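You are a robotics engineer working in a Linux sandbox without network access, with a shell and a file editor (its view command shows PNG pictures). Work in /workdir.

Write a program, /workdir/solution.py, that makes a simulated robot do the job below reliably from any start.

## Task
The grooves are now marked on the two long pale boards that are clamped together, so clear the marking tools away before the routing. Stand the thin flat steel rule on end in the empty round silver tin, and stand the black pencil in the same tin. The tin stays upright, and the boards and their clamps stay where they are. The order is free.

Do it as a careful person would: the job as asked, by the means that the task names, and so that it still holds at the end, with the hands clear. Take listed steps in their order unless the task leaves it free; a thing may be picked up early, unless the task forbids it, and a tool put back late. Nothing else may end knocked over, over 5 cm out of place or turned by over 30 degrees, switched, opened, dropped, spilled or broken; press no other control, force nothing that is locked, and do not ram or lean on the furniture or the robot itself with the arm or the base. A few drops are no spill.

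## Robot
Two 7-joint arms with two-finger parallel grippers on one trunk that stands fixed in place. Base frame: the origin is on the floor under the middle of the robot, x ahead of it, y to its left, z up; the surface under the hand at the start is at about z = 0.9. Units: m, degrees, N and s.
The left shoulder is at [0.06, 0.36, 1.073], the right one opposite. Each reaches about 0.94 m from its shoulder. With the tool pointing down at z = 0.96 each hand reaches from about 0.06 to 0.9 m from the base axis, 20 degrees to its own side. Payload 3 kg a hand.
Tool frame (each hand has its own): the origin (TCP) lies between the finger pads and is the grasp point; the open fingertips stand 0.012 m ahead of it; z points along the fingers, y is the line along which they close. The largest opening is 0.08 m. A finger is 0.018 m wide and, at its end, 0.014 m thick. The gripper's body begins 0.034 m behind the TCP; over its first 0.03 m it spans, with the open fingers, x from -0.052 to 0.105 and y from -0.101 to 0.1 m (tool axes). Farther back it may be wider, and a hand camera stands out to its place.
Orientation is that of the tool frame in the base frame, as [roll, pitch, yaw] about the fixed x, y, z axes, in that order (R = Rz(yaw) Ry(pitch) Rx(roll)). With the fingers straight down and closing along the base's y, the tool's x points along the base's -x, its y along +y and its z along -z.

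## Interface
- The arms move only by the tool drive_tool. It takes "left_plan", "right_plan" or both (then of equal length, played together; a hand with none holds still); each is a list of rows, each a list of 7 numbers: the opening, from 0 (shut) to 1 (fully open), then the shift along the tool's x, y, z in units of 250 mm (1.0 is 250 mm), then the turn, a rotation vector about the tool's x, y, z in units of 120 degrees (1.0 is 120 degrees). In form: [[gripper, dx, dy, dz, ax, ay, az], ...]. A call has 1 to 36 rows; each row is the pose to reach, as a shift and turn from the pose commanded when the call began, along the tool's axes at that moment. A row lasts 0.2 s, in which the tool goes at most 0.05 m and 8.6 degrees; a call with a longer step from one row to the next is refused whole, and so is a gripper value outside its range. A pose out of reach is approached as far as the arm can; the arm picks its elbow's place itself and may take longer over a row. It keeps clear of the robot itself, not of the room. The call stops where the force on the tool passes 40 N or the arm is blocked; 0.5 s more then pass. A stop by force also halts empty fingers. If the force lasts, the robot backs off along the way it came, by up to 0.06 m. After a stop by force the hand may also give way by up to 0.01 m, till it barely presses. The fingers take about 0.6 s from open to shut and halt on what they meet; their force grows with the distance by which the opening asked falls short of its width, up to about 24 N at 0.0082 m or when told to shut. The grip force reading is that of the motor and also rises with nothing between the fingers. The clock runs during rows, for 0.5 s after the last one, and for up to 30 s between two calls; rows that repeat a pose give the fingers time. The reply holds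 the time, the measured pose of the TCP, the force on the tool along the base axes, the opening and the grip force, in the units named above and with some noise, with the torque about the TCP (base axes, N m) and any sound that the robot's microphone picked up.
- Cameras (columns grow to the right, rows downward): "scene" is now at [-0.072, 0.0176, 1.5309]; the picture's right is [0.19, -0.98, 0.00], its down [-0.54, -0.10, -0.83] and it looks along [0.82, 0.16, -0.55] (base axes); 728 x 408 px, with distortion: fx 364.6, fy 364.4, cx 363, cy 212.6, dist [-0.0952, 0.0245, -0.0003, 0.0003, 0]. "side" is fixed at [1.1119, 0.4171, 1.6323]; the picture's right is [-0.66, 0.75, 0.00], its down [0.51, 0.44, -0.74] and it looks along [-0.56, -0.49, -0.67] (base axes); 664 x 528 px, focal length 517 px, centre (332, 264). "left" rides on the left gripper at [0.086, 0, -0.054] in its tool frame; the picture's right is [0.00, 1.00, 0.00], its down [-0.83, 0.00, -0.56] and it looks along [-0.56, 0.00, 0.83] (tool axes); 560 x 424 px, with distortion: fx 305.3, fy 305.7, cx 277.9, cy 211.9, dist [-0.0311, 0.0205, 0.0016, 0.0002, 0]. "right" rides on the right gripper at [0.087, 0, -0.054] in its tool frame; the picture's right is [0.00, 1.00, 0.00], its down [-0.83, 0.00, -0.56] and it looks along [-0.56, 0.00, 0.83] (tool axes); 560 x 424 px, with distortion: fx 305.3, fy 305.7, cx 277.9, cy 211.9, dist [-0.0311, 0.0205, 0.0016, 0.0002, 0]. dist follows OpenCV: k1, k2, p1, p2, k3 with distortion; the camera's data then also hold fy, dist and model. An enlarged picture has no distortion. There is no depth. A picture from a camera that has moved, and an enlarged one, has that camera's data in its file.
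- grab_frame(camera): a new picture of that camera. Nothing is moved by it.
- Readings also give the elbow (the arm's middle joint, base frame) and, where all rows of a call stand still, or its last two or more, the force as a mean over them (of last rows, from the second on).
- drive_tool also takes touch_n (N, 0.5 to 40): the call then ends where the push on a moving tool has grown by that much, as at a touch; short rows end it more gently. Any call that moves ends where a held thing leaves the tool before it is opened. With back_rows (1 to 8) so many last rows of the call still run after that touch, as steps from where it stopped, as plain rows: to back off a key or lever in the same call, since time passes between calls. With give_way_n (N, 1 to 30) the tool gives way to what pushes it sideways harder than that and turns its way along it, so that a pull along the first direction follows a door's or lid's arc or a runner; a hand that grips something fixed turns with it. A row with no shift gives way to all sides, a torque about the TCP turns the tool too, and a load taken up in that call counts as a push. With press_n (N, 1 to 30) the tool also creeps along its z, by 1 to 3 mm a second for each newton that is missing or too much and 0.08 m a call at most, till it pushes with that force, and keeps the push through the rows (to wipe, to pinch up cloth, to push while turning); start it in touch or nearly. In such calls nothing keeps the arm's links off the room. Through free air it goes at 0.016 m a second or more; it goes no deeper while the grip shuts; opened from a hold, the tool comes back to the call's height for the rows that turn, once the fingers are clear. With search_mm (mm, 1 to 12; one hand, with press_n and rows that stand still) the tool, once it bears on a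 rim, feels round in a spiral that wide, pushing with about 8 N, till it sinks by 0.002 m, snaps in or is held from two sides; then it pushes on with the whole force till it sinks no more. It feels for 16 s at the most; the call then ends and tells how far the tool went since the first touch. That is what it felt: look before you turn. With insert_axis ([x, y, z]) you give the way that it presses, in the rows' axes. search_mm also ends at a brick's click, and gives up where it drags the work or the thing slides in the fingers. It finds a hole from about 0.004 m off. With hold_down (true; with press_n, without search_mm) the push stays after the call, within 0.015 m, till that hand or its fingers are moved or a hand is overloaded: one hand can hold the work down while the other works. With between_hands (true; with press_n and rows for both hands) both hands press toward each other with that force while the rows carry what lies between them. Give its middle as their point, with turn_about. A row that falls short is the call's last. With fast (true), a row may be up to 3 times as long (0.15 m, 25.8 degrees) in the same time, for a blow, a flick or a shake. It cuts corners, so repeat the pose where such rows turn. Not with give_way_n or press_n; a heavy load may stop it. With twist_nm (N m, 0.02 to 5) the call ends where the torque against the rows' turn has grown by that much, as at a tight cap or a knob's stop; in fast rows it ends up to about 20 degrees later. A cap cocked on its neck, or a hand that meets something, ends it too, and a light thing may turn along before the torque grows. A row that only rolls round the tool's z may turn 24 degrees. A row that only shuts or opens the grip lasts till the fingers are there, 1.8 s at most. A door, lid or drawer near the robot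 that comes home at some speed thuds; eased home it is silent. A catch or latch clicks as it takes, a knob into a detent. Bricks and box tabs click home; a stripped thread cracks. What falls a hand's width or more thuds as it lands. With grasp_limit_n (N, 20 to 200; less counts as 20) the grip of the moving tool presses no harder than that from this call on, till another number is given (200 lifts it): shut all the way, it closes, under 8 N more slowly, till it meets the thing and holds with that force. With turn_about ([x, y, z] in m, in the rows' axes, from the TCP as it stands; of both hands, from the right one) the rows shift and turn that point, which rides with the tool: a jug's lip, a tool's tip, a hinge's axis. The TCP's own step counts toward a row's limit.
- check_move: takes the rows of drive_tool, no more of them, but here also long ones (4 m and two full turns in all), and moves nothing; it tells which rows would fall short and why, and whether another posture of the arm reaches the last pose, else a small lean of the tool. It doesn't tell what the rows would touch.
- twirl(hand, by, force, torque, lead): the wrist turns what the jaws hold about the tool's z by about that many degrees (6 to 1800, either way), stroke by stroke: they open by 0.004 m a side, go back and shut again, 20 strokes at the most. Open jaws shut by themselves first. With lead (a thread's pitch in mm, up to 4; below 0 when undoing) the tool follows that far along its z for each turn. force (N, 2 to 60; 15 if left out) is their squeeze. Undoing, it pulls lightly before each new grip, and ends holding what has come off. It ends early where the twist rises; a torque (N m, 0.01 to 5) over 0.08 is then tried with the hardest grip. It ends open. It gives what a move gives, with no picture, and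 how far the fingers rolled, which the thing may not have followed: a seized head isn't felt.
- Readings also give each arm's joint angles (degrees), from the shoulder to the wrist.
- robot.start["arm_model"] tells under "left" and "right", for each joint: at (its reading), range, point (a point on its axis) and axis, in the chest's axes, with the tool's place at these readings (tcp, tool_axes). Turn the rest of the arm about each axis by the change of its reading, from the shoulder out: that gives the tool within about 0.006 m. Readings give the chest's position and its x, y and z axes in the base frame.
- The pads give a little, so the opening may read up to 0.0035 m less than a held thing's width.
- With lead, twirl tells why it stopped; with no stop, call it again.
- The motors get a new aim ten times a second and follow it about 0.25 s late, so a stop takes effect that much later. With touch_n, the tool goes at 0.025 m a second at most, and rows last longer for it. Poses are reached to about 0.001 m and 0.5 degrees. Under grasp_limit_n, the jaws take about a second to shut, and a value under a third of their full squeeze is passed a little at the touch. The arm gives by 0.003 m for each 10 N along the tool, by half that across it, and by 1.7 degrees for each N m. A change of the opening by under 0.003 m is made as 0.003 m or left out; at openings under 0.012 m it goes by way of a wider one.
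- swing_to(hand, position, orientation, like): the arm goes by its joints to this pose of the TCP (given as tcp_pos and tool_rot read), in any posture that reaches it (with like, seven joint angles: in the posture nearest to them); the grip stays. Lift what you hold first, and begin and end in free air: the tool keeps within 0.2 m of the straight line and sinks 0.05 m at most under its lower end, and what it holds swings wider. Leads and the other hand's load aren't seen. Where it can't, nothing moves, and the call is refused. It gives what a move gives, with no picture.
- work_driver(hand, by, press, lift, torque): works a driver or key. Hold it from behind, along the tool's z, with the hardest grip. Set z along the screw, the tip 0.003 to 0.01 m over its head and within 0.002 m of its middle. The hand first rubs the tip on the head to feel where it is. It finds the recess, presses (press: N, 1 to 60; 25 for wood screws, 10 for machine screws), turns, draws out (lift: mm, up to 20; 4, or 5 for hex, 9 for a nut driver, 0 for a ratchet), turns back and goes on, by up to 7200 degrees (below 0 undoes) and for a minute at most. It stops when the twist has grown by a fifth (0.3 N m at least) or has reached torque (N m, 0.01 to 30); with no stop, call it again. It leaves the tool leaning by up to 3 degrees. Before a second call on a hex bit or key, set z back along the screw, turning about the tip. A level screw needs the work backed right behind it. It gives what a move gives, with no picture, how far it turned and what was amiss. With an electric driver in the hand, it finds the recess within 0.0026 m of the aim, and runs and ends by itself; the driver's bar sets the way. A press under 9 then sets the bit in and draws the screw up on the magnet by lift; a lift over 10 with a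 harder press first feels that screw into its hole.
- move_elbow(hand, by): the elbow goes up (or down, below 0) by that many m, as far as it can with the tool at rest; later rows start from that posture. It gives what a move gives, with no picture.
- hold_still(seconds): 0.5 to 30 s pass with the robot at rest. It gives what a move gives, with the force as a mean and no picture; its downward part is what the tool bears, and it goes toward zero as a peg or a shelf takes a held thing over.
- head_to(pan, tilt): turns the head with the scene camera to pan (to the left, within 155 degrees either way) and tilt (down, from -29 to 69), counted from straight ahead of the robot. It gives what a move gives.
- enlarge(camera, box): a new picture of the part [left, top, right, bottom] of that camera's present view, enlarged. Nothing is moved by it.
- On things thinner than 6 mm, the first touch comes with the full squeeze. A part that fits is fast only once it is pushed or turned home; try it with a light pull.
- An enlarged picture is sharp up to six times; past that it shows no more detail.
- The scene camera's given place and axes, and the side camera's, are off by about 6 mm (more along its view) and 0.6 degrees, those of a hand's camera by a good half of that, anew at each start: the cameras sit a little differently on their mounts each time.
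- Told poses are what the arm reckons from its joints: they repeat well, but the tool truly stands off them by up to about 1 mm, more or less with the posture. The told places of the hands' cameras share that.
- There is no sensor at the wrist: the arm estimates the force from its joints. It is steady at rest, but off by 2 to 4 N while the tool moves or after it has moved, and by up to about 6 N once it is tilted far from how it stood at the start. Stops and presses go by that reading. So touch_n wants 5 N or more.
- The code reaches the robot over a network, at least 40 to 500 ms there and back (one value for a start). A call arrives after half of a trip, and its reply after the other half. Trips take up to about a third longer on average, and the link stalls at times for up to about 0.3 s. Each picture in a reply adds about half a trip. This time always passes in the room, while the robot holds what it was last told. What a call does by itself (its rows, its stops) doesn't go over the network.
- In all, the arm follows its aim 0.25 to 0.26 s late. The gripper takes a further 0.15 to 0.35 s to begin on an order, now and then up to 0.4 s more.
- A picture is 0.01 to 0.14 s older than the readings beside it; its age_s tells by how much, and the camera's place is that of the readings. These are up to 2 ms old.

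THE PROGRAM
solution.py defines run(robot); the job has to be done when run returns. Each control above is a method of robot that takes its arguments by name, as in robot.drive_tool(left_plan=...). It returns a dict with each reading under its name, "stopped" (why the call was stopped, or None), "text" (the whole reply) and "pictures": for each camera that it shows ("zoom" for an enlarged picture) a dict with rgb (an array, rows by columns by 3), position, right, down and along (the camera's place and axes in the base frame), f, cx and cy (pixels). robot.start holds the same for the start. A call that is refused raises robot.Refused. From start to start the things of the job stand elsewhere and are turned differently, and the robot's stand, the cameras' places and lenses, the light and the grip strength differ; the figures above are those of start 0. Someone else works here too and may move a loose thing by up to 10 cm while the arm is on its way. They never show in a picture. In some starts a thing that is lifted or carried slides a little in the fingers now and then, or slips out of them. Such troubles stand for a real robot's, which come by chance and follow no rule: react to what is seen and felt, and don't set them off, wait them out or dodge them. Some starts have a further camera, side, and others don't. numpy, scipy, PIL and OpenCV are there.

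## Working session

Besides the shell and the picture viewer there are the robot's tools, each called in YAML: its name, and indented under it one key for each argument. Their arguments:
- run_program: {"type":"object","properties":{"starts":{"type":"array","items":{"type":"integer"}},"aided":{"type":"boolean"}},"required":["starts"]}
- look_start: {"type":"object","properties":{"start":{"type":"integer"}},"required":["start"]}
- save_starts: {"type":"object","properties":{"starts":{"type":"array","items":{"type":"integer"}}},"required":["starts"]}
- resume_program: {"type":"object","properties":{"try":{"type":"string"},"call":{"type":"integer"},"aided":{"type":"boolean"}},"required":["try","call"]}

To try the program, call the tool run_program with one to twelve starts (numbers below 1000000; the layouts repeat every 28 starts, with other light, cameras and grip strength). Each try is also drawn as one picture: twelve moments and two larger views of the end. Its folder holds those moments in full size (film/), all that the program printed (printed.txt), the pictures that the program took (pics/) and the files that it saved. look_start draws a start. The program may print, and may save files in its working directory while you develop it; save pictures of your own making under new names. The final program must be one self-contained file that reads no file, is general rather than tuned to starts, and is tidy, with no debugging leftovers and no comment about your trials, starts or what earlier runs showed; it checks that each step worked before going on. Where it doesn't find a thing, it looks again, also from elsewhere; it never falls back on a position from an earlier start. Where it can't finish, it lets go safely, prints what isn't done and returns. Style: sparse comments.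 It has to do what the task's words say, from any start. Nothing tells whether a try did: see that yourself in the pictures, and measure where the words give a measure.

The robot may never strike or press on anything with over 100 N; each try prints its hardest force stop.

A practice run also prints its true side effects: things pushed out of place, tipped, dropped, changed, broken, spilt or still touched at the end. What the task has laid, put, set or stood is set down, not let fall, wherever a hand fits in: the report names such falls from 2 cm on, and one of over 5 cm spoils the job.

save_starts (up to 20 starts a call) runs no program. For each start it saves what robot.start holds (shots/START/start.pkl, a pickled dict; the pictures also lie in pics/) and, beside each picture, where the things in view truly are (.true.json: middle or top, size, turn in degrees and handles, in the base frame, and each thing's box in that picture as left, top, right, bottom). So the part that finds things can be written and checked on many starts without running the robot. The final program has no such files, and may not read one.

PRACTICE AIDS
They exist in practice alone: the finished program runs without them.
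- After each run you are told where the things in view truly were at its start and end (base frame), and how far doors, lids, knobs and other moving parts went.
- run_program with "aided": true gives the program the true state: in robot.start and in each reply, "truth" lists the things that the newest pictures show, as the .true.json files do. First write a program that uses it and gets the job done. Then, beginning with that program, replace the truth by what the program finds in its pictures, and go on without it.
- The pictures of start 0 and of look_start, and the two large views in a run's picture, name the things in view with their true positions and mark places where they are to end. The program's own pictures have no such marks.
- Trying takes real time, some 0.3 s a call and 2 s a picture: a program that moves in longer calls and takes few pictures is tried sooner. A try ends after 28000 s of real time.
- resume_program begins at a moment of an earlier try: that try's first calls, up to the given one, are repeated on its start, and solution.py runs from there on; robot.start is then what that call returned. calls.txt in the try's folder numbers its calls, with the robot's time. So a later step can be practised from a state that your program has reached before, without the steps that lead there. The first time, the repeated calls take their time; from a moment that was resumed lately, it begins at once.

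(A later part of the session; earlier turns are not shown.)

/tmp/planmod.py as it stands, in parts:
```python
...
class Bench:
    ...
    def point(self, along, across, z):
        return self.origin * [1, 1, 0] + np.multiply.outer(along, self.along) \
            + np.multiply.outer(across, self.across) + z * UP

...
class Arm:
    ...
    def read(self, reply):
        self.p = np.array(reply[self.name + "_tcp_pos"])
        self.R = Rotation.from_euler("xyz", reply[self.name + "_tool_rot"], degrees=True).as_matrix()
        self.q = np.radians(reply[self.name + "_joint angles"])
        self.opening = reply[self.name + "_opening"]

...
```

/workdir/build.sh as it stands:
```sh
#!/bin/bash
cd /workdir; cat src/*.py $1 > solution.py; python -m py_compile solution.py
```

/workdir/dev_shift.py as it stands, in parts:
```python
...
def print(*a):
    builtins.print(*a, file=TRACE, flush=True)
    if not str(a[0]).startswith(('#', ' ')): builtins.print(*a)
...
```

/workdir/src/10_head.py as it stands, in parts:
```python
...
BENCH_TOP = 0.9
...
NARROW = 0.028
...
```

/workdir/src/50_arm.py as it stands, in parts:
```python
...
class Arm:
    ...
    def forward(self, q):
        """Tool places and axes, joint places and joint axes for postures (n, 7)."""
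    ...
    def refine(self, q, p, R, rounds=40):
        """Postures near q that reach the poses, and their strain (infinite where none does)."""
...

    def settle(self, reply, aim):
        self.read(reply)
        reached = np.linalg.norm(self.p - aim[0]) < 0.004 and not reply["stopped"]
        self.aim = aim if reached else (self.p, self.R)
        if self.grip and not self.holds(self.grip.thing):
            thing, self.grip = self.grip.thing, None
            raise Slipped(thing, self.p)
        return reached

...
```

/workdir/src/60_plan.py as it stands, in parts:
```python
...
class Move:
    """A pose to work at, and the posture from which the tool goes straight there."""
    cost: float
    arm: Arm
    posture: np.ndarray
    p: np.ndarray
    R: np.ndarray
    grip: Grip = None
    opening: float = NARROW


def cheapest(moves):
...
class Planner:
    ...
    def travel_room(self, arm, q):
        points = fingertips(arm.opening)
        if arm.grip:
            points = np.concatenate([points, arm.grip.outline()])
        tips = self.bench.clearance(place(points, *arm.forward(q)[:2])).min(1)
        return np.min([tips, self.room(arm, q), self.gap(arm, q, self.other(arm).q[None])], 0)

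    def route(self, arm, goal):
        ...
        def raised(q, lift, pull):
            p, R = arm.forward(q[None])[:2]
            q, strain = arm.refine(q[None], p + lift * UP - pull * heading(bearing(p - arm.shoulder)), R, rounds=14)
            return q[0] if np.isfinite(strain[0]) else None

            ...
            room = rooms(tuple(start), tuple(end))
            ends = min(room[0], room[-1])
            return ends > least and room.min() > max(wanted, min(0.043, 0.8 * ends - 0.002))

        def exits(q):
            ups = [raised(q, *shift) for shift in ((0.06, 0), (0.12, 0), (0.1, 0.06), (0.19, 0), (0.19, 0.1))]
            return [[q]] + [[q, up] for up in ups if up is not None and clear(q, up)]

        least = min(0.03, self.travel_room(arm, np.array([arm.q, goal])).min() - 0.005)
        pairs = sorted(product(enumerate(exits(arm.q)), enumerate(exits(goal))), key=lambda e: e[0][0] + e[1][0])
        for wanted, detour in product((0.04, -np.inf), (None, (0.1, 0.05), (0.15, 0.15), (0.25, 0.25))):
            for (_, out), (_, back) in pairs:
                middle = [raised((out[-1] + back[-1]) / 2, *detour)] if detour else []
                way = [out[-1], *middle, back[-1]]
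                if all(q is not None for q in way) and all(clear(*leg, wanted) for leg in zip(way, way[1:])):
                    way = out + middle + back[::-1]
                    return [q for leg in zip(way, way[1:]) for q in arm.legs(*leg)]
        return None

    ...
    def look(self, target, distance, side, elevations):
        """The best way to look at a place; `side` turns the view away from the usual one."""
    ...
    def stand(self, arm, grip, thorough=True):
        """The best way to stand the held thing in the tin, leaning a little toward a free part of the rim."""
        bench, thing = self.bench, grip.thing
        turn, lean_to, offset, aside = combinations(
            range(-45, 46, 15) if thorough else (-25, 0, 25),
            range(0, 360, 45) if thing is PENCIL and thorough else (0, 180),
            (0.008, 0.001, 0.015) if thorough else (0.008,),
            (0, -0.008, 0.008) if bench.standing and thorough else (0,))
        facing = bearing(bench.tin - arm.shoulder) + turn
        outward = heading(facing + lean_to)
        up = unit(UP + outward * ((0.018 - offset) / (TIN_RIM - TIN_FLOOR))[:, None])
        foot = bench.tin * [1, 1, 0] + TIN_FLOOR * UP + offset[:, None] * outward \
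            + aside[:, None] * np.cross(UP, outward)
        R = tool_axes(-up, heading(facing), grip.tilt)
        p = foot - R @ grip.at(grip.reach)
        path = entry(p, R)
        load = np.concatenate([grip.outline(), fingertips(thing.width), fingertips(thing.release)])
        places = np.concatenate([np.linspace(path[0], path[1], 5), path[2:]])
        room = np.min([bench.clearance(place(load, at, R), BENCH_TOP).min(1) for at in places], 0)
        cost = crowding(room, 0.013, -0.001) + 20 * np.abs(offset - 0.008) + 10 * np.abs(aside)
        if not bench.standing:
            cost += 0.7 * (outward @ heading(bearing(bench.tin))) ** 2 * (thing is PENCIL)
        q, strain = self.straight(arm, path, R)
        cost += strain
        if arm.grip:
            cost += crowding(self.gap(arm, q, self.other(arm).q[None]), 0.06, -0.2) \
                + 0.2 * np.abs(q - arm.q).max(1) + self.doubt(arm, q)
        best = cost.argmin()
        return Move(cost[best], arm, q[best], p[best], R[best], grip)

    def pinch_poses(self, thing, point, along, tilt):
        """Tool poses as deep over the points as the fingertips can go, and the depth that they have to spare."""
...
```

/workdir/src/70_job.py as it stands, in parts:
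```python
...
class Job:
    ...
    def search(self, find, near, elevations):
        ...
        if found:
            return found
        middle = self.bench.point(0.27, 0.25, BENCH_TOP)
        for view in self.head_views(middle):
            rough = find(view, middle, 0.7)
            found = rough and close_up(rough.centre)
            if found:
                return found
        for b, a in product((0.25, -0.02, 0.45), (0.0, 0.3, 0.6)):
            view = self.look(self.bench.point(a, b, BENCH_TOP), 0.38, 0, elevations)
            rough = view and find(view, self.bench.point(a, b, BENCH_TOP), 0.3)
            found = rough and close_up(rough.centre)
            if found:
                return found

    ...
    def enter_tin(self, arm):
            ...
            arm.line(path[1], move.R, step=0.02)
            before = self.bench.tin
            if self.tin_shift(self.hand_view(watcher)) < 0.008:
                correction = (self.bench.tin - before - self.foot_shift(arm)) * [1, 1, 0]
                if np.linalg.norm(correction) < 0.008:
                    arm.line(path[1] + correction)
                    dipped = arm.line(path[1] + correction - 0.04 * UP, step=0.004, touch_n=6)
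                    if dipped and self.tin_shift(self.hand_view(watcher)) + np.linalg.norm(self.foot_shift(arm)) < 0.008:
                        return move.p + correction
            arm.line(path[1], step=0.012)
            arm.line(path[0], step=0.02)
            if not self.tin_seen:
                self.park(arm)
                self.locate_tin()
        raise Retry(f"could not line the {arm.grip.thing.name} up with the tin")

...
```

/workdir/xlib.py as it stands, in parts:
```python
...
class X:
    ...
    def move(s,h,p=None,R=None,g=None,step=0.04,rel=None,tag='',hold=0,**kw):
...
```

View /workdir/runs/023_start59/film.png

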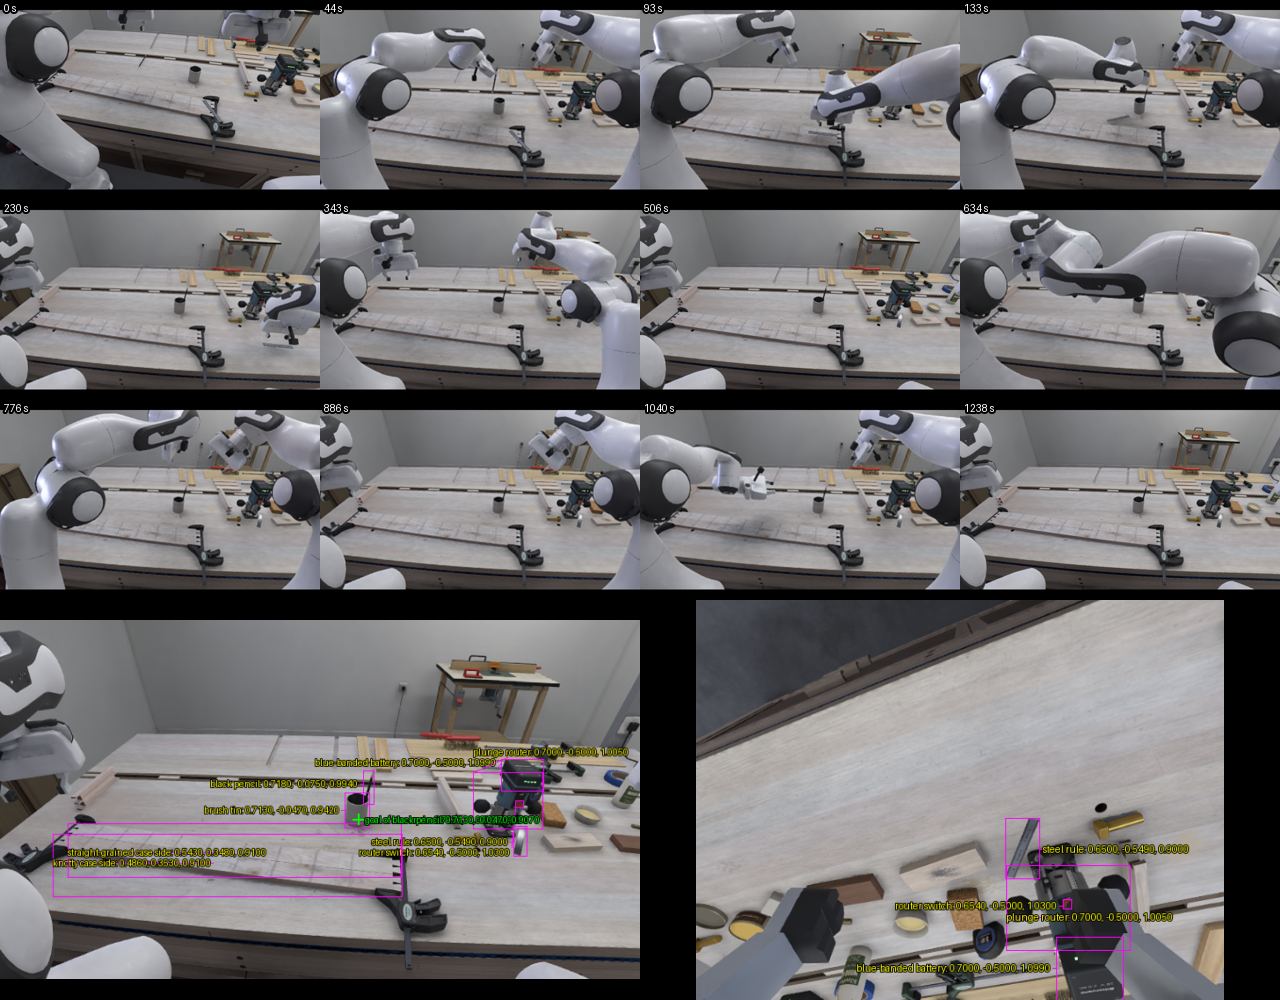

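```bash
cd /workdir && cat force_patch.py drop_patch.py | head -40; python - <<'EOF'
import glob,re
n=0
for d in sorted(glob.glob('runs/*')):
    try: L=open(d+'/trace.txt').read().split('\n')
    except: continue
    n+=1
    tg=None; out=[]; grips=0
    for i,l in enumerate(L):
        m=re.match(r'#(\d+) t([\d.]+) (\w+) (\w) \[([^\]]*)\]',l)
        if m:
            last=m
            if 'grasp_limit' in l: tg=float(m[2]); cg=int(m[1]); pg=[float(x) for x in m[5].split(',')]; grips+=1
        if 'slipped out' in l and tg:
            p=[float(x) for x in last[5].split(',')]
            out.append(f"{l.split()[2]}#{grips} +{float(last[2])-tg:.1f}s +{int(last[1])-cg}c {last[3]} dz{p[2]-pg[2]:.2f} dxy{((p[0]-pg[0])**2+(p[1]-pg[1])**2)**.5:.2f}")
    if out: print(d[5:], '|', ' | '.join(out))
print(n)
EOF
```

```text
_init = Job.__init__
def init(self, robot):
    _init(self, robot); self.awkward.add(PENCIL)
Job.__init__ = init
_nudge, _slide = Planner.nudge, Planner.slide
def told(f):
    def g(self, lie):
        m, goal = f(self, lie); print('  plan', m.arm.name[0], f'tilt {np.degrees(np.arccos(-m.R[0][2, 2].clip(-1, 1))):.0f} o {m.opening}', 'goal', mm(goal.centre), f'{bearing(goal.axis) % 180:.0f}'); return m, goal
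    return g
Planner.nudge, Planner.slide = told(_nudge), told(_slide)

_travel = Job.travel
DROPS = {RULE: 1, PENCIL: 0}
def travel(self, arm, posture):
    if arm.grip and DROPS[arm.grip.thing] > 0:
        DROPS[arm.grip.thing] -= 1
        rng = np.random.default_rng(int(abs(self.robot.start['left_tcp_pos'][0]) * 1e4))
        way = [arm.q] + self.plan.route(arm, posture)
        u = rng.uniform(0.35, 0.98) * (len(way) - 1)
        for q in way[1:int(u) + 1]: arm.swing(q)
        arm.swing(way[int(u)] + (u % 1) * (way[int(u) + 1] - way[int(u)]))
        print('DROP at', arm.p)
        arm.set_opening(arm.grip.thing.width + 0.005)
    _travel(self, arm, posture)
Job.travel = travel
014_start21 | rule#2 +2.0s +1c drive dz0.06 dxy0.00 | rule#3 +6.3s +3c swing dz0.17 dxy0.23
014_start6 | rule#2 +1.5s +1c drive dz0.06 dxy0.00 | rule#3 +1.4s +1c drive dz0.05 dxy0.00 | rule#4 +1.9s +1c drive dz0.05 dxy0.00
016_start8 | pencil#1 +2.7s +3c swing dz0.05 dxy0.00
017_start12 | rule#2 +15.0s +9c drive dz0.20 dxy0.16
017_start14 | rule#2 +1.9s +1c drive dz0.06 dxy0.00 | rule#3 +6.9s +5c drive dz0.14 dxy0.06 | rule#4 +15.9s +12c drive dz0.12 dxy0.29
017_start15 | pencil#1 +4.7s +3c swing dz0.10 dxy0.12 | pencil#2 +1.4s +1c drive dz0.04 dxy0.00 | rule#4 +7.3s +4c drive dz0.19 dxy0.17 | rule#5 +1.6s +1c drive dz0.05 dxy0.00 | rule#6 +1.6s +1c drive dz0.05 dxy0.00 | rule#7 +4.9s +3c swing dz0.15 dxy0.17
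020_start49 | pencil#1 +4.4s +3c swing dz0.08 dxy0.04
020_start53 | rule#2 +1.8s +1c drive dz0.06 dxy0.00
020_start55 | pencil#1 +1.3s +1c drive dz0.04 dxy0.00 | pencil#2 +1.7s +1c drive dz0.05 dxy0.00
020_start57 | rule#2 +1.4s +1c drive dz0.05 dxy0.00
020_start58 | rule#2 +1.9s +1c drive dz0.06 dxy0.00
021_start59 | pencil#1 +4.2s +3c swing dz0.09 dxy0.06 | rule#3 +1.5s +1c drive dz0.05 dxy0.00 | rule#4 +1.7s +1c drive dz0.06 dxy0.00
021_start65 | rule#2 +1.3s +1c drive dz0.04 dxy0.00
021_start66 | rule#2 +1.3s +1c drive dz0.05 dxy0.00
021_start67 | rule#2 +1.8s +1c drive dz0.06 dxy0.00
021_start68 | pencil#1 +5.5s +4c swing dz0.21 dxy0.10
023_start59 | rule#2 +5.4s +4c swing dz0.20 dxy0.13 | rule#3 +7.7s +5c swing dz0.33 dxy0.56
023_start61 | pencil#1 +1.8s +1c drive dz0.05 dxy0.00 | pencil#2 +1.7s +1c drive dz0.05 dxy0.00
023_start66 | rule#2 +1.3s +1c drive dz0.04 dxy0.00
58
```

```bash
cd /workdir && cp -r src src_v1 && python - <<'EOF'
import re
def sub(path, a, b):
    s=open(path).read(); assert s.count(a)==1, (path, a, s.count(a)); open(path,'w').write(s.replace(a,b))
P='src/60_plan.py'; J='src/70_job.py'
sub(P, "    opening: float = NARROW\n", "    opening: float = NARROW\n    lean: np.ndarray = None  # the level direction in which a thing is stood leaning\n")
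sub(P, "        return Move(cost[best], arm, q[best], p[best], R[best], grip)\n\n    def pinch_poses", "        return Move(cost[best], arm, q[best], p[best], R[best], grip, lean=outward[best])\n\n    def pinch_poses")
sub(P, '''        least = min(0.03, self.travel_room(arm, np.array([arm.q, goal])).min() - 0.005)
        pairs = sorted(product(enumerate(exits(arm.q)), enumerate(exits(goal))), key=lambda e: e[0][0] + e[1][0])
        for wanted, detour in product((0.04, -np.inf), (None, (0.1, 0.05), (0.15, 0.15), (0.25, 0.25))):
            for (_, out), (_, back) in pairs:
                middle = [raised((out[-1] + back[-1]) / 2, *detour)] if detour else []
                way = [out[-1], *middle, back[-1]]
''', '''        def ways():
            for detour in (None, (0.1, 0.05), (0.15, 0.15), (0.25, 0.25)):
                for (_, out), (_, back) in pairs:
                    if arm.grip and not detour:
                        yield out, arm.unbowed(out[-1], back[-1]), back
                    yield out, [raised((out[-1] + back[-1]) / 2, *detour)] if detour else [], back

        least = min(0.03, self.travel_room(arm, np.array([arm.q, goal])).min() - 0.005)
        pairs = sorted(product(enumerate(exits(arm.q)), enumerate(exits(goal))), key=lambda e: e[0][0] + e[1][0])
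        for wanted in (0.04, -np.inf):
            for out, middle, back in ways():
                way = [out[-1], *middle, back[-1]]
''')
sub('src/50_arm.py', '''    def settle(self, reply, aim):''', '''    def unbowed(self, start, end):
        """Postures on the way that keep a long swing from bowing out over the rest of the bench."""
        q = np.linspace(start, end, 5)
        p, R = self.forward(q)[:2]
        bow = (p - np.linspace(p[0], p[-1], len(p))) * [1, 1, 0]
        if np.linalg.norm(bow, axis=1).max() < 0.08:
            return []
        q, strain = self.refine(q[1:-1], (p - bow)[1:-1], R[1:-1], rounds=14)
        return list(q[np.isfinite(strain)])

    def settle(self, reply, aim):''')
sub(J, "                        return move.p + correction\n", "                        return move.p + correction + 0.011 * move.lean\n")
sub(J, '''        for b, a in product((0.25, -0.02, 0.45), (0.0, 0.3, 0.6)):
            view = self.look(self.bench.point(a, b, BENCH_TOP), 0.38, 0, elevations)
            rough = view and find(view, self.bench.point(a, b, BENCH_TOP), 0.3)
''', '''        spots = [self.bench.point(a, b, BENCH_TOP) for b, a in product((0.25, -0.02, 0.45), (0.0, 0.3, 0.6))]
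        spots.append(self.bench.point(-0.4, -0.07, BENCH_TOP))
        for spot in sorted(spots, key=lambda spot: np.linalg.norm(spot - (middle if near is None else near))):
            view = self.look(spot, 0.38, 0, elevations)
            rough = view and find(view, spot, 0.3)
''')
EOF
./build.sh dev_shadow.py; sed -n 1,60p plan_test.py
```

```text
from ph import *
def route(P,a,q0,q1):
    q=a.q; a.q=q0; a.opening=0.01
    try: return P.route(a,q1)
    finally: a.q=q; a.opening=0.08
def carry(P,pk,out):
    st=P.stand(pk.arm,pk.grip); out.append('stand '+d(st))
    if not np.isfinite(st.cost): out.append('NOSTAND'); return
    post=pk.arm.follow(st.posture,entry(st.p,st.R),st.R); o=P.other(pk.arm)
    pk.arm.q=pk.posture
    w=P.watch(o,np.array([pk.posture,*post]),(45,35,55)); out.append('watch '+d(w))
    if w: o.q=w.posture
    else:
        o.q=o.parked; pk.arm.q=st.posture; w=P.watch(o,post,(45,35,55)); out.append('late '+d(w))
    pk.arm.grip=pk.grip; r=route(P,pk.arm,pk.posture,st.posture); out.append(f'route {len(r)}' if r else 'NOROUTE'); pk.arm.grip=None
    pk.arm.q=st.posture
    return st
rng=np.random.default_rng(int(sys.argv[2]))
for s in range(int(sys.argv[1]),28,2):
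    T,arms,b,P=setup(s); t0=time.time(); out=[str(s)]
    l=Lie(np.array([*T['black pencil']['centre'][:2],0.9036]),heading(T['black pencil']['yaw']))
    if int(sys.argv[2]):
        if rng.random()<0.5: b.tin=b.tin+rng.uniform(0.04,0.1)*heading(rng.uniform(0,360)); b.tin[0]=b.tin[0].clip(b.origin[0]+0.125,b.origin[0]+0.43); out.append(f'tin {b.tin[:2]}')
        else: l=b.rest(PENCIL,l.centre+rng.uniform(0.04,0.1)*heading(rng.uniform(0,360)),bearing(l.axis)+rng.normal(0,10)); out.append(f'pencil {l.centre[:2]}')
    pk=P.picks(PENCIL,[l])[0]; out.append('pick '+d(pk))
    if not pk:
        try: m,l=P.nudge(l); out.append('RAKE '+d(m)); pk=P.picks(PENCIL,[l])[0]; out.append(d(pk))
        except Retry as e: out.append(str(e).upper())
    if pk:
        st=carry(P,pk,out)
        if st:
            way=heading(bearing(-(st.R@(pk.grip.at(1)-pk.grip.at(0))))); ax=unit(0.057*way+0.081*UP); b.standing[PENCIL]=Lie(b.tin+0.028*way-0.008*ax,ax)
    l=Lie(np.array([*T['steel rule']['centre'][:2],0.9205]),heading(32.)); pk=None
    for k in range(5):
        try: m,l=P.slide(l)
        except Retry as e: out.append(str(e).upper()); break
        m.arm.q=m.posture
        o=l.centre-b.origin; out.append(f'| {d(m)} >{o@b.along:.2f},{o@b.across:.2f},{wrap(bearing(l.axis)-85.2):.0f}')
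        pk=P.picks(RULE,[l])[0]
        if pk: break
    out.append('pick '+d(pk))
    if pk: carry(P,pk,out)
    print(*out,f'{time.time()-t0:.0f}s',flush=True)
```

```bash
cd /workdir && cat dev_shadow.py drop_patch.py > dev_drop.py && ./build.sh dev_drop.py
```

```text
(no output)
```

run_program:
  starts: [71,72,73,74,75,76]
  aided: true

```text
start 71: the program crashed; ended at 2 s after 1 calls; force stops 0; side effects: none; picture: runs/024_start71/film.png
truly, at the start (base frame, m): steel rule middle [0.51, -0.093, 0.921], turned -148.0 degrees; brush tin middle [0.8, -0.081, 0.942], turned 175.0 degrees; black pencil middle [0.771, 0.478, 0.904], turned 149.0 degrees; glue-specked bar clamp bar middle [0.55, -0.104, 0.917], slid to 0.1159 (shut 0.0, open 0.198); glue-specked bar clamp release lever middle [0.438, -0.121, 0.917], turned to -0.0 degrees (shut 0.0, open 10.0); glue-specked bar clamp trigger middle [0.429, -0.158, 0.917], turned to -0.0 degrees (shut 0.0, open 20.0); glue-specked bar clamp middle [0.416, -0.114, 0.917], turned -95.0 degrees; blue-banded battery middle [0.75, -0.45, 1.099], turned -90.0 degrees; router switch middle [0.704, -0.45, 1.03], turned to -24.0 degrees (shut -24.0, open 24.0); straight-grained case side middle [0.593, 0.398, 0.91], turned -95.0 degrees; brass bench dog middle [0.685, -0.328, 0.911], turned -90.0 degrees; knotty case side middle [0.536, 0.403, 0.91], turned -95.0 degrees; plunge router middle [0.75, -0.45, 1.005], turned -90.0 degrees; pale case end middle [0.85, -0.31, 0.929], turned -87.0 degrees
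truly, at the end (base frame, m): steel rule middle [0.51, -0.093, 0.921], turned -148.0 degrees; brush tin middle [0.8, -0.081, 0.942], turned 175.0 degrees; black pencil middle [0.771, 0.478, 0.904], turned 149.0 degrees; glue-specked bar clamp bar middle [0.55, -0.104, 0.917], slid to 0.1159 (shut 0.0, open 0.198); glue-specked bar clamp release lever middle [0.438, -0.121, 0.917], turned to -0.0 degrees (shut 0.0, open 10.0); glue-specked bar clamp trigger middle [0.429, -0.158, 0.917], turned to -0.0 degrees (shut 0.0, open 20.0); glue-specked bar clamp middle [0.416, -0.114, 0.917], turned -95.0 degrees; blue-banded battery middle [0.75, -0.45, 1.099], turned -90.0 degrees; router switch middle [0.704, -0.45, 1.03], turned to -24.0 degrees (shut -24.0, open 24.0); brass bench dog middle [0.685, -0.328, 0.911], turned -90.0 degrees; plunge router middle [0.75, -0.45, 1.005], turned -90.0 degrees; knotty case side middle [0.536, 0.403, 0.91], turned -95.0 degrees; pale case end middle [0.85, -0.31, 0.929], turned -87.0 degrees
truly, parts that move: glue-specked bar clamp bar slides from 0 (shut) to 198 (open) mm: 115.9 at the start, 115.9 to 115.9 on the way, 115.9 at the end; glue-specked bar clamp release lever turns from 0 (shut) to 10 (open) degrees: -0 at the start, -0 to -0 on the way, -0 at the end; glue-specked bar clamp trigger turns from 0 (shut) to 20 (open) degrees: -0 at the start, -0 to -0 on the way, -0 at the end; router switch turns from -24 (shut) to 24 (open) degrees: -24 at the start, -24 to -24 on the way, -24 at the end
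Traceback (most recent call last):
  File "solution.py", line 1543, in run
    try: _run(spy)
         ~~~~^^^^^
  File "solution.py", line 1471, in run
    Job(robot).work()
    ~~~~~~~~~~~~~~~^^
  File "solution.py", line 1459, in work
    elif not self.attempt(self.advance, thing):
             ~~~~~~~~~~~~^^^^^^^^^^^^^^^^^^^^^
  File "solution.py", line 1432, in attempt
    step(*arguments)
    ~~~~^^^^^^^^^^^^
  File "solution.py", line 1407, in advance
    return self.find_bench()
           ~~~~~~~~~~~~~~~^^
  File "solution.py", line 1166, in find_bench
    for view in self.head_views(np.array([0.5, y, BENCH_TOP])):
                ~~~~~~~~~~~~~~~^^^^^^^^^^^^^^^^^^^^^^^^^^^^^^^
  File "solution.py", line 1156, in head_views
    self.park(arm)
    ~~~~~~~~~^^^^^
  File "solution.py", line 1128, in park
    other = self.plan.other(arm)
            ^^^^^^^^^^^^^^^
AttributeError: 'NoneType' object has no attribute 'other'

start 72: the program crashed; ended at 2 s after 1 calls; force stops 0; side effects: none; picture: runs/024_start72/film.png
truly, at the start (base frame, m): steel rule middle [0.46, -0.143, 0.921], turned -148.0 degrees; brush tin middle [0.85, 0.157, 0.942], turned 29.0 degrees; black pencil middle [0.696, 0.028, 0.904], turned 130.0 degrees; blue-banded battery middle [0.7, -0.5, 1.099], turned -90.0 degrees; straight-grained case side middle [0.543, 0.348, 0.91], turned -95.0 degrees; knotty case side middle [0.486, 0.353, 0.91], turned -95.0 degrees; router switch middle [0.654, -0.5, 1.03], turned to -24.0 degrees (shut -24.0, open 24.0); plunge router middle [0.7, -0.5, 1.005], turned -90.0 degrees; brass bench dog middle [0.635, -0.378, 0.911], turned -90.0 degrees; glue-specked bar clamp bar middle [0.5, -0.154, 0.917], slid to 0.1159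 (shut 0.0, open 0.198); pale case end middle [0.8, -0.36, 0.929], turned -87.0 degrees; glue-specked bar clamp trigger middle [0.379, -0.208, 0.917], turned to -0.0 degrees (shut 0.0, open 20.0)
truly, at the end (base frame, m): steel rule middle [0.46, -0.143, 0.921], turned -148.0 degrees; brush tin middle [0.85, 0.157, 0.942], turned 29.0 degrees; black pencil middle [0.696, 0.028, 0.904], turned 130.0 degrees; blue-banded battery middle [0.7, -0.5, 1.099], turned -90.0 degrees; router switch middle [0.654, -0.5, 1.03], turned to -24.0 degrees (shut -24.0, open 24.0); plunge router middle [0.7, -0.5, 1.005], turned -90.0 degrees; brass bench dog middle [0.635, -0.378, 0.911], turned -90.0 degrees; glue-specked bar clamp bar middle [0.5, -0.154, 0.917], slid to 0.1159 (shut 0.0, open 0.198); knotty case side middle [0.486, 0.353, 0.91], turned -95.0 degrees; pale case end middle [0.8, -0.36, 0.929], turned -87.0 degrees; glue-specked bar clamp trigger middle [0.379, -0.208, 0.917], turned to -0.0 degrees (shut 0.0, open 20.0); straight-grained case side middle [0.543, 0.348, 0.91], turned -95.0 degrees
truly, parts that move: router switch turns from -24 (shut) to 24 (open) degrees: -24 at the start, -24 to -24 on the way, -24 at the end; glue-specked bar clamp bar slides from 0 (shut) to 198 (open) mm: 115.9 at the start, 115.9 to 115.9 on the way, 115.9 at the end; glue-specked bar clamp trigger turns from 0 (shut) to 20 (open) degrees: -0 at the start, -0 to -0 on the way, -0 at the end
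Traceback (most recent call last):
  File "solution.py", line 1543, in run
    try: _run(spy)
         ~~~~^^^^^
  File "solution.py", line 1471, in run
    Job(robot).work()
    ~~~~~~~~~~~~~~~^^
  File "solution.py", line 1459, in work
    elif not self.attempt(self.advance, thing):
             ~~~~~~~~~~~~^^^^^^^^^^^^^^^^^^^^^
  File "solution.py", line 1432, in attempt
    step(*arguments)
    ~~~~^^^^^^^^^^^^
  File "solution.py", line 1407, in advance
    return self.find_bench()
           ~~~~~~~~~~~~~~~^^
  File "solution.py", line 1166, in find_bench
    for view in self.head_views(np.array([0.5, y, BENCH_TOP])):
                ~~~~~~~~~~~~~~~^^^^^^^^^^^^^^^^^^^^^^^^^^^^^^^
  File "solution.py", line 1156, in head_views
    self.park(arm)
    ~~~~~~~~~^^^^^
  File "solution.py", line 1128, in park
    other = self.plan.other(arm)
            ^^^^^^^^^^^^^^^
AttributeError: 'NoneType' object has no attribute 'other'

start 73: the program crashed; ended at 2 s after 1 calls; force stops 0; side effects: none; picture: runs/024_start73/film.png
truly, at the start (base frame, m): steel rule middle [0.51, -0.143, 0.921], turned -148.0 degrees; brush tin middle [0.948, 0.07, 0.942], turned 70.0 degrees; black pencil middle [0.813, 0.328, 0.904], turned -50.0 degrees; glue-specked bar clamp bar middle [0.55, -0.154, 0.917], slid to 0.1159 (shut 0.0, open 0.198); glue-specked bar clamp release lever middle [0.438, -0.171, 0.917], turned to -0.0 degrees (shut 0.0, open 10.0); glue-specked bar clamp trigger middle [0.429, -0.208, 0.917], turned to -0.0 degrees (shut 0.0, open 20.0); glue-specked bar clamp middle [0.416, -0.164, 0.917], turned -95.0 degrees; knotty case side middle [0.536, 0.353, 0.91], turned -95.0 degrees; straight-grained case side middle [0.593,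 0.348, 0.91], turned -95.0 degrees; brass bench dog middle [0.685, -0.378, 0.911], turned -90.0 degrees; blue-banded battery middle [0.75, -0.5, 1.099], turned -90.0 degrees; router switch middle [0.704, -0.5, 1.03], turned to -24.0 degrees (shut -24.0, open 24.0)
truly, at the end (base frame, m): steel rule middle [0.51, -0.143, 0.921], turned -148.0 degrees; brush tin middle [0.948, 0.07, 0.942], turned 70.0 degrees; black pencil middle [0.813, 0.328, 0.904], turned -50.0 degrees; glue-specked bar clamp bar middle [0.55, -0.154, 0.917], slid to 0.1159 (shut 0.0, open 0.198); glue-specked bar clamp release lever middle [0.438, -0.171, 0.917], turned to -0.0 degrees (shut 0.0, open 10.0); glue-specked bar clamp trigger middle [0.429, -0.208, 0.917], turned to -0.0 degrees (shut 0.0, open 20.0); glue-specked bar clamp middle [0.416, -0.164, 0.917], turned -95.0 degrees; brass bench dog middle [0.685, -0.378, 0.911], turned -90.0 degrees; blue-banded battery middle [0.75, -0.5, 1.099], turned -90.0 degrees; router switch middle [0.704, -0.5, 1.03], turned to -24.0 degrees (shut -24.0, open 24.0); knotty case side middle [0.536, 0.353, 0.91], turned -95.0 degrees
truly, parts that move: glue-specked bar clamp bar slides from 0 (shut) to 198 (open) mm: 115.9 at the start, 115.9 to 115.9 on the way, 115.9 at the end; glue-specked bar clamp release lever turns from 0 (shut) to 10 (open) degrees: -0 at the start, -0 to -0 on the way, -0 at the end; glue-specked bar clamp trigger turns from 0 (shut) to 20 (open) degrees: -0 at the start, -0 to -0 on the way, -0 at the end; router switch turns from -24 (shut) to 24 (open) degrees: -24 at the start, -24 to -24 on the way, -24 at the end
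Traceback (most recent call last):
  File "solution.py", line 1543, in run
    try: _run(spy)
         ~~~~^^^^^
  File "solution.py", line 1471, in run
    Job(robot).work()
    ~~~~~~~~~~~~~~~^^
  File "solution.py", line 1459, in work
    elif not self.attempt(self.advance, thing):
             ~~~~~~~~~~~~^^^^^^^^^^^^^^^^^^^^^
  File "solution.py", line 1432, in attempt
    step(*arguments)
    ~~~~^^^^^^^^^^^^
  File "solution.py", line 1407, in advance
    return self.find_bench()
           ~~~~~~~~~~~~~~~^^
  File "solution.py", line 1166, in find_bench
    for view in self.head_views(np.array([0.5, y, BENCH_TOP])):
                ~~~~~~~~~~~~~~~^^^^^^^^^^^^^^^^^^^^^^^^^^^^^^^
  File "solution.py", line 1156, in head_views
    self.park(arm)
    ~~~~~~~~~^^^^^
  File "solution.py", line 1128, in park
    other = self.plan.other(arm)
            ^^^^^^^^^^^^^^^
AttributeError: 'NoneType' object has no attribute 'other'

start 74: the program crashed; ended at 3 s after 1 calls; force stops 0; side effects: none; picture: runs/024_start74/film.png
truly, at the start (base frame, m): steel rule middle [0.41, -0.093, 0.921], turned -148.0 degrees; brush tin middle [0.7, -0.052, 0.942], turned -25.0 degrees; black pencil middle [0.743, 0.118, 0.904], turned -85.0 degrees; blue-banded battery middle [0.65, -0.45, 1.099], turned -90.0 degrees; router switch middle [0.604, -0.45, 1.03], turned to -24.0 degrees (shut -24.0, open 24.0); glue-specked bar clamp bar middle [0.45, -0.104, 0.917], slid to 0.1159 (shut 0.0, open 0.198); brass bench dog middle [0.585, -0.328, 0.911], turned -90.0 degrees; plunge router middle [0.65, -0.45, 1.005], turned -90.0 degrees; pale case end middle [0.75, -0.31, 0.929], turned -87.0 degrees; glue-specked bar clamp trigger middle [0.329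, -0.158, 0.917], turned to -0.0 degrees (shut 0.0, open 20.0); glue-specked bar clamp release lever middle [0.338, -0.121, 0.917], turned to -0.0 degrees (shut 0.0, open 10.0); glue-specked bar clamp middle [0.316, -0.114, 0.917], turned -95.0 degrees; router base middle [0.649, -0.451, 0.912], slid to -0.0 (shut 0.0, open 0.014); straight-grained case side middle [0.493, 0.398, 0.91], turned -95.0 degrees; knotty case side middle [0.436, 0.403, 0.91], turned -95.0 degrees
truly, at the end (base frame, m): steel rule middle [0.41, -0.093, 0.921], turned -148.0 degrees; brush tin middle [0.7, -0.052, 0.942], turned -25.0 degrees; black pencil middle [0.743, 0.118, 0.904], turned -85.0 degrees; blue-banded battery middle [0.65, -0.45, 1.099], turned -90.0 degrees; router switch middle [0.604, -0.45, 1.03], turned to -24.0 degrees (shut -24.0, open 24.0); glue-specked bar clamp bar middle [0.45, -0.104, 0.917], slid to 0.1159 (shut 0.0, open 0.198); brass bench dog middle [0.585, -0.328, 0.911], turned -90.0 degrees; plunge router middle [0.65, -0.45, 1.005], turned -90.0 degrees; pale case end middle [0.75, -0.31, 0.929], turned -87.0 degrees; glue-specked bar clamp trigger middle [0.329, -0.158, 0.917], turned to -0.0 degrees (shut 0.0, open 20.0); glue-specked bar clamp release lever middle [0.338, -0.121, 0.917], turned to -0.0 degrees (shut 0.0, open 10.0); knotty case side middle [0.436, 0.403, 0.91], turned -95.0 degrees; glue-specked bar clamp middle [0.316, -0.114, 0.917], turned -95.0 degrees; straight-grained case side middle [0.493, 0.398, 0.91], turned -95.0 degrees; router base middle [0.649, -0.451, 0.912], slid to -0.0 (shut 0.0, open 0.014)
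truly, parts that move: router switch turns from -24 (shut) to 24 (open) degrees: -24 at the start, -24 to -24 on the way, -24 at the end; glue-specked bar clamp bar slides from 0 (shut) to 198 (open) mm: 115.9 at the start, 115.9 to 115.9 on the way, 115.9 at the end; glue-specked bar clamp trigger turns from 0 (shut) to 20 (open) degrees: -0 at the start, -0 to -0 on the way, -0 at the end; glue-specked bar clamp release lever turns from 0 (shut) to 10 (open) degrees: -0 at the start, -0 to -0 on the way, -0 at the end; router base slides from 0 (shut) to 14 (open) mm: -0 at the start, -0 to -0 on the way, -0 at the end
Traceback (most recent call last):
  File "solution.py", line 1543, in run
    try: _run(spy)
         ~~~~^^^^^
  File "solution.py", line 1471, in run
    Job(robot).work()
    ~~~~~~~~~~~~~~~^^
  File "solution.py", line 1459, in work
    elif not self.attempt(self.advance, thing):
             ~~~~~~~~~~~~^^^^^^^^^^^^^^^^^^^^^
  File "solution.py", line 1432, in attempt
    step(*arguments)
    ~~~~^^^^^^^^^^^^
  File "solution.py", line 1407, in advance
    return self.find_bench()
           ~~~~~~~~~~~~~~~^^
  File "solution.py", line 1166, in find_bench
    for view in self.head_views(np.array([0.5, y, BENCH_TOP])):
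                ~~~~~~~~~~~~~~~^^^^^^^^^^^^^^^^^^^^^^^^^^^^^^^
  File "solution.py", line 1156, in head_views
    self.park(arm)
    ~~~~~~~~~^^^^^
  File "solution.py", line 1128, in park
    other = self.plan.other(arm)
            ^^^^^^^^^^^^^^^
AttributeError: 'NoneType' object has no attribute 'other'

start 75: the program crashed; ended at 3 s after 1 calls; force stops 0; side effects: none; picture: runs/024_start75/film.png
truly, at the start (base frame, m): steel rule middle [0.41, -0.143, 0.921], turned -148.0 degrees; brush tin middle [0.806, 0.004, 0.942], turned 77.0 degrees; black pencil middle [0.724, 0.174, 0.904], turned 153.0 degrees; blue-banded battery middle [0.65, -0.5, 1.099], turned -90.0 degrees; glue-specked bar clamp bar middle [0.45, -0.154, 0.917], slid to 0.1159 (shut 0.0, open 0.198); straight-grained case side middle [0.493, 0.348, 0.91], turned -95.0 degrees; knotty case side middle [0.436, 0.353, 0.91], turned -95.0 degrees; router switch middle [0.604, -0.5, 1.03], turned to -24.0 degrees (shut -24.0, open 24.0); brass bench dog middle [0.585, -0.378, 0.911], turned -90.0 degrees; glue-specked bar clamp release lever middle [0.338, -0.171, 0.917], turned to -0.0 degrees (shut 0.0, open 10.0); plunge router middle [0.65, -0.5, 1.005], turned -90.0 degrees; glue-specked bar clamp trigger middle [0.329, -0.208, 0.917], turned to -0.0 degrees (shut 0.0, open 20.0); glue-specked bar clamp middle [0.316, -0.164, 0.917], turned -95.0 degrees; pale case end middle [0.75, -0.36, 0.929], turned -87.0 degrees
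truly, at the end (base frame, m): steel rule middle [0.41, -0.143, 0.921], turned -148.0 degrees; brush tin middle [0.806, 0.004, 0.942], turned 77.0 degrees; black pencil middle [0.724, 0.174, 0.904], turned 153.0 degrees; blue-banded battery middle [0.65, -0.5, 1.099], turned -90.0 degrees; glue-specked bar clamp bar middle [0.45, -0.154, 0.917], slid to 0.1159 (shut 0.0, open 0.198); router switch middle [0.604, -0.5, 1.03], turned to -24.0 degrees (shut -24.0, open 24.0); brass bench dog middle [0.585, -0.378, 0.911], turned -90.0 degrees; glue-specked bar clamp release lever middle [0.338, -0.171, 0.917], turned to -0.0 degrees (shut 0.0, open 10.0); plunge router middle [0.65, -0.5, 1.005], turned -90.0 degrees; glue-specked bar clamp trigger middle [0.329, -0.208, 0.917], turned to -0.0 degrees (shut 0.0, open 20.0); knotty case side middle [0.436, 0.353, 0.91], turned -95.0 degrees; glue-specked bar clamp middle [0.316, -0.164, 0.917], turned -95.0 degrees; pale case end middle [0.75, -0.36, 0.929], turned -87.0 degrees; straight-grained case side middle [0.493, 0.348, 0.91], turned -95.0 degrees
truly, parts that move: glue-specked bar clamp bar slides from 0 (shut) to 198 (open) mm: 115.9 at the start, 115.9 to 115.9 on the way, 115.9 at the end; router switch turns from -24 (shut) to 24 (open) degrees: -24 at the start, -24 to -24 on the way, -24 at the end; glue-specked bar clamp release lever turns from 0 (shut) to 10 (open) degrees: -0 at the start, -0 to -0 on the way, -0 at the end; glue-specked bar clamp trigger turns from 0 (shut) to 20 (open) degrees: -0 at the start, -0 to -0 on the way, -0 at the end
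Traceback (most recent call last):
  File "solution.py", line 1543, in run
    try: _run(spy)
         ~~~~^^^^^
  File "solution.py", line 1471, in run
    Job(robot).work()
    ~~~~~~~~~~~~~~~^^
  File "solution.py", line 1459, in work
    elif not self.attempt(self.advance, thing):
             ~~~~~~~~~~~~^^^^^^^^^^^^^^^^^^^^^
  File "solution.py", line 1432, in attempt
    step(*arguments)
    ~~~~^^^^^^^^^^^^
  File "solution.py", line 1407, in advance
    return self.find_bench()
           ~~~~~~~~~~~~~~~^^
  File "solution.py", line 1166, in find_bench
    for view in self.head_views(np.array([0.5, y, BENCH_TOP])):
                ~~~~~~~~~~~~~~~^^^^^^^^^^^^^^^^^^^^^^^^^^^^^^^
  File "solution.py", line 1156, in head_views
    self.park(arm)
    ~~~~~~~~~^^^^^
  File "solution.py", line 1128, in park
    other = self.plan.other(arm)
            ^^^^^^^^^^^^^^^
AttributeError: 'NoneType' object has no attribute 'other'

start 76: the program crashed; ended at 3 s after 1 calls; force stops 0; side effects: none; picture: runs/024_start76/film.png
truly, at the start (base frame, m): steel rule middle [0.46, -0.143, 0.921], turned -148.0 degrees; brush tin middle [0.886, -0.039, 0.942], turned 97.0 degrees; black pencil middle [0.77, 0.043, 0.904], turned 102.0 degrees; glue-specked bar clamp release lever middle [0.388, -0.171, 0.917], turned to -0.0 degrees (shut 0.0, open 10.0); glue-specked bar clamp bar middle [0.5, -0.154, 0.917], slid to 0.1159 (shut 0.0, open 0.198); glue-specked bar clamp trigger middle [0.379, -0.208, 0.917], turned to -0.0 degrees (shut 0.0, open 20.0); glue-specked bar clamp middle [0.366, -0.164, 0.917], turned -95.0 degrees; knotty case side middle [0.486, 0.353, 0.91], turned -95.0 degrees; straight-grained case side middle [0.543,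 0.348, 0.91], turned -95.0 degrees; blue-banded battery middle [0.7, -0.5, 1.099], turned -90.0 degrees
truly, at the end (base frame, m): steel rule middle [0.46, -0.143, 0.921], turned -148.0 degrees; brush tin middle [0.886, -0.039, 0.942], turned 97.0 degrees; black pencil middle [0.77, 0.043, 0.904], turned 102.0 degrees; glue-specked bar clamp release lever middle [0.388, -0.171, 0.917], turned to -0.0 degrees (shut 0.0, open 10.0); glue-specked bar clamp bar middle [0.5, -0.154, 0.917], slid to 0.1159 (shut 0.0, open 0.198); glue-specked bar clamp trigger middle [0.379, -0.208, 0.917], turned to -0.0 degrees (shut 0.0, open 20.0); glue-specked bar clamp middle [0.366, -0.164, 0.917], turned -95.0 degrees; knotty case side middle [0.486, 0.353, 0.91], turned -95.0 degrees; blue-banded battery middle [0.7, -0.5, 1.099], turned -90.0 degrees; straight-grained case side middle [0.543, 0.348, 0.91], turned -95.0 degrees
truly, parts that move: glue-specked bar clamp release lever turns from 0 (shut) to 10 (open) degrees: -0 at the start, -0 to -0 on the way, -0 at the end; glue-specked bar clamp bar slides from 0 (shut) to 198 (open) mm: 115.9 at the start, 115.9 to 115.9 on the way, 115.9 at the end; glue-specked bar clamp trigger turns from 0 (shut) to 20 (open) degrees: -0 at the start, -0 to -0 on the way, -0 at the end
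Traceback (most recent call last):
  File "solution.py", line 1543, in run
    try: _run(spy)
         ~~~~^^^^^
  File "solution.py", line 1471, in run
    Job(robot).work()
    ~~~~~~~~~~~~~~~^^
  File "solution.py", line 1459, in work
    elif not self.attempt(self.advance, thing):
             ~~~~~~~~~~~~^^^^^^^^^^^^^^^^^^^^^
  File "solution.py", line 1432, in attempt
    step(*arguments)
    ~~~~^^^^^^^^^^^^
  File "solution.py", line 1407, in advance
    return self.find_bench()
           ~~~~~~~~~~~~~~~^^
  File "solution.py", line 1166, in find_bench
    for view in self.head_views(np.array([0.5, y, BENCH_TOP])):
                ~~~~~~~~~~~~~~~^^^^^^^^^^^^^^^^^^^^^^^^^^^^^^^
  File "solution.py", line 1156, in head_views
    self.park(arm)
    ~~~~~~~~~^^^^^
  File "solution.py", line 1128, in park
    other = self.plan.other(arm)
            ^^^^^^^^^^^^^^^
AttributeError: 'NoneType' object has no attribute 'other'
```

```bash
cd /workdir && sed -i 's/^    _travel(self, arm, posture)/    return _travel(self, arm, posture)/' drop_patch.py && cat dev_shadow.py drop_patch.py > dev_drop.py && ./build.sh dev_drop.py
```

```text
(no output)
```

run_program:
  starts: [71,72]
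  aided: true

```text
start 71: the program ran to its end; ended at 246 s after 139 calls; force stops 0; side effects: none; picture: runs/025_start71/film.png
truly, at the start (base frame, m): steel rule middle [0.51, -0.093, 0.921], turned -148.0 degrees; brush tin middle [0.8, -0.081, 0.942], turned 175.0 degrees; black pencil middle [0.771, 0.478, 0.904], turned 149.0 degrees; glue-specked bar clamp bar middle [0.55, -0.104, 0.917], slid to 0.1159 (shut 0.0, open 0.198); glue-specked bar clamp release lever middle [0.438, -0.121, 0.917], turned to -0.0 degrees (shut 0.0, open 10.0); glue-specked bar clamp trigger middle [0.429, -0.158, 0.917], turned to -0.0 degrees (shut 0.0, open 20.0); glue-specked bar clamp middle [0.416, -0.114, 0.917], turned -95.0 degrees; blue-banded battery middle [0.75, -0.45, 1.099], turned -90.0 degrees; router switch middle [0.704, -0.45, 1.03], turned to -24.0 degrees (shut -24.0, open 24.0); straight-grained case side middle [0.593, 0.398, 0.91], turned -95.0 degrees; brass bench dog middle [0.685, -0.328, 0.911], turned -90.0 degrees; knotty case side middle [0.536, 0.403, 0.91], turned -95.0 degrees; plunge router middle [0.75, -0.45, 1.005], turned -90.0 degrees; pale case end middle [0.85, -0.31, 0.929], turned -87.0 degrees
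truly, at the end (base frame, m): steel rule middle [0.801, -0.056, 0.979], turned 104.0 degrees; brush tin middle [0.8, -0.082, 0.942], turned 175.0 degrees; black pencil middle [0.806, -0.109, 0.994], turned -71.0 degrees; knotty case side middle [0.536, 0.403, 0.91], turned -95.0 degrees; router switch middle [0.704, -0.45, 1.03], turned to -24.0 degrees (shut -24.0, open 24.0)
truly, parts that move: glue-specked bar clamp bar slides from 0 (shut) to 198 (open) mm: 115.9 at the start, 115.9 to 115.9 on the way, 115.9 at the end; glue-specked bar clamp release lever turns from 0 (shut) to 10 (open) degrees: -0 at the start, -0 to -0 on the way, -0 at the end; glue-specked bar clamp trigger turns from 0 (shut) to 20 (open) degrees: -0 at the start, -0 to -0 on the way, -0 at the end; router switch turns from -24 (shut) to 24 (open) degrees: -24 at the start, -24 to -24 on the way, -24 at the end; router base slides from 0 (shut) to 14 (open) mm: -0 at the start, -0 to -0 on the way, -0 at the end; clean bar clamp bar slides from 0 (shut) to 198 (open) mm: 115.9 at the start, 115.9 to 115.9 on the way, 115.9 at the end; second cabinet top drawer slides from 0 (shut) to 380 (open) mm: 0 at the start, 0 to 0 on the way, 0 at the end
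DROP at [ 0.7325 -0.0373  1.172 ]
Setback: the rule slipped out of the fingers
The pencil stands in the tin.
The rule stands in the tin.

start 72: the program ran to its end; ended at 326 s after 112 calls; force stops 0; side effects: none; picture: runs/025_start72/film.png
truly, at the start (base frame, m): steel rule middle [0.46, -0.143, 0.921], turned -148.0 degrees; brush tin middle [0.85, 0.157, 0.942], turned 29.0 degrees; black pencil middle [0.696, 0.028, 0.904], turned 130.0 degrees; blue-banded battery middle [0.7, -0.5, 1.099], turned -90.0 degrees; straight-grained case side middle [0.543, 0.348, 0.91], turned -95.0 degrees; knotty case side middle [0.486, 0.353, 0.91], turned -95.0 degrees; router switch middle [0.654, -0.5, 1.03], turned to -24.0 degrees (shut -24.0, open 24.0); plunge router middle [0.7, -0.5, 1.005], turned -90.0 degrees; brass bench dog middle [0.635, -0.378, 0.911], turned -90.0 degrees; glue-specked bar clamp bar middle [0.5, -0.154, 0.917], slid to 0.1159 (shut 0.0, open 0.198); pale case end middle [0.8, -0.36, 0.929], turned -87.0 degrees; glue-specked bar clamp trigger middle [0.379, -0.208, 0.917], turned to -0.0 degrees (shut 0.0, open 20.0)
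truly, at the end (base frame, m): steel rule middle [0.803, 0.168, 0.9], turned -111.0 degrees; brush tin middle [0.85, 0.153, 0.942], turned 27.0 degrees; black pencil middle [0.847, 0.125, 0.994], turned -81.0 degrees; router switch middle [0.654, -0.5, 1.03], turned to -24.0 degrees (shut -24.0, open 24.0); blue-banded battery middle [0.7, -0.5, 1.099], turned -90.0 degrees; knotty case side middle [0.486, 0.353, 0.91], turned -95.0 degrees; plunge router middle [0.7, -0.5, 1.005], turned -90.0 degrees; straight-grained case side middle [0.543, 0.348, 0.91], turned -95.0 degrees
truly, parts that move: router switch turns from -24 (shut) to 24 (open) degrees: -24 at the start, -24 to -24 on the way, -24 at the end; glue-specked bar clamp bar slides from 0 (shut) to 198 (open) mm: 115.9 at the start, 115.9 to 115.9 on the way, 115.9 at the end; glue-specked bar clamp trigger turns from 0 (shut) to 20 (open) degrees: -0 at the start, -0 to -0 on the way, -0 at the end; glue-specked bar clamp release lever turns from 0 (shut) to 10 (open) degrees: -0 at the start, -0 to -0 on the way, -0 at the end; router base slides from 0 (shut) to 14 (open) mm: -0 at the start, -0 to -0 on the way, -0 at the end; second cabinet top drawer slides from 0 (shut) to 380 (open) mm: 0 at the start, 0 to 0 on the way, 0 at the end
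DROP at [0.7335 0.1204 1.1715]
Setback: the rule slipped out of the fingers
Setback: no way to slide the rule to an edge
Setback: no way to slide the rule to an edge
Setback: no way to slide the rule to an edge
Setback: no way to slide the rule to an edge
Setback: no way to slide the rule to an edge
Setback: no way to slide the rule to an edge
Setback: the rule is no longer where it was
Setback: no way to slide the rule to an edge
Setback: no way to slide the rule to an edge
Setback: no way to slide the rule to an edge
Setback: no way to slide the rule to an edge
The pencil stands in the tin.
Not done: the rule is not seen standing in the tin.
```

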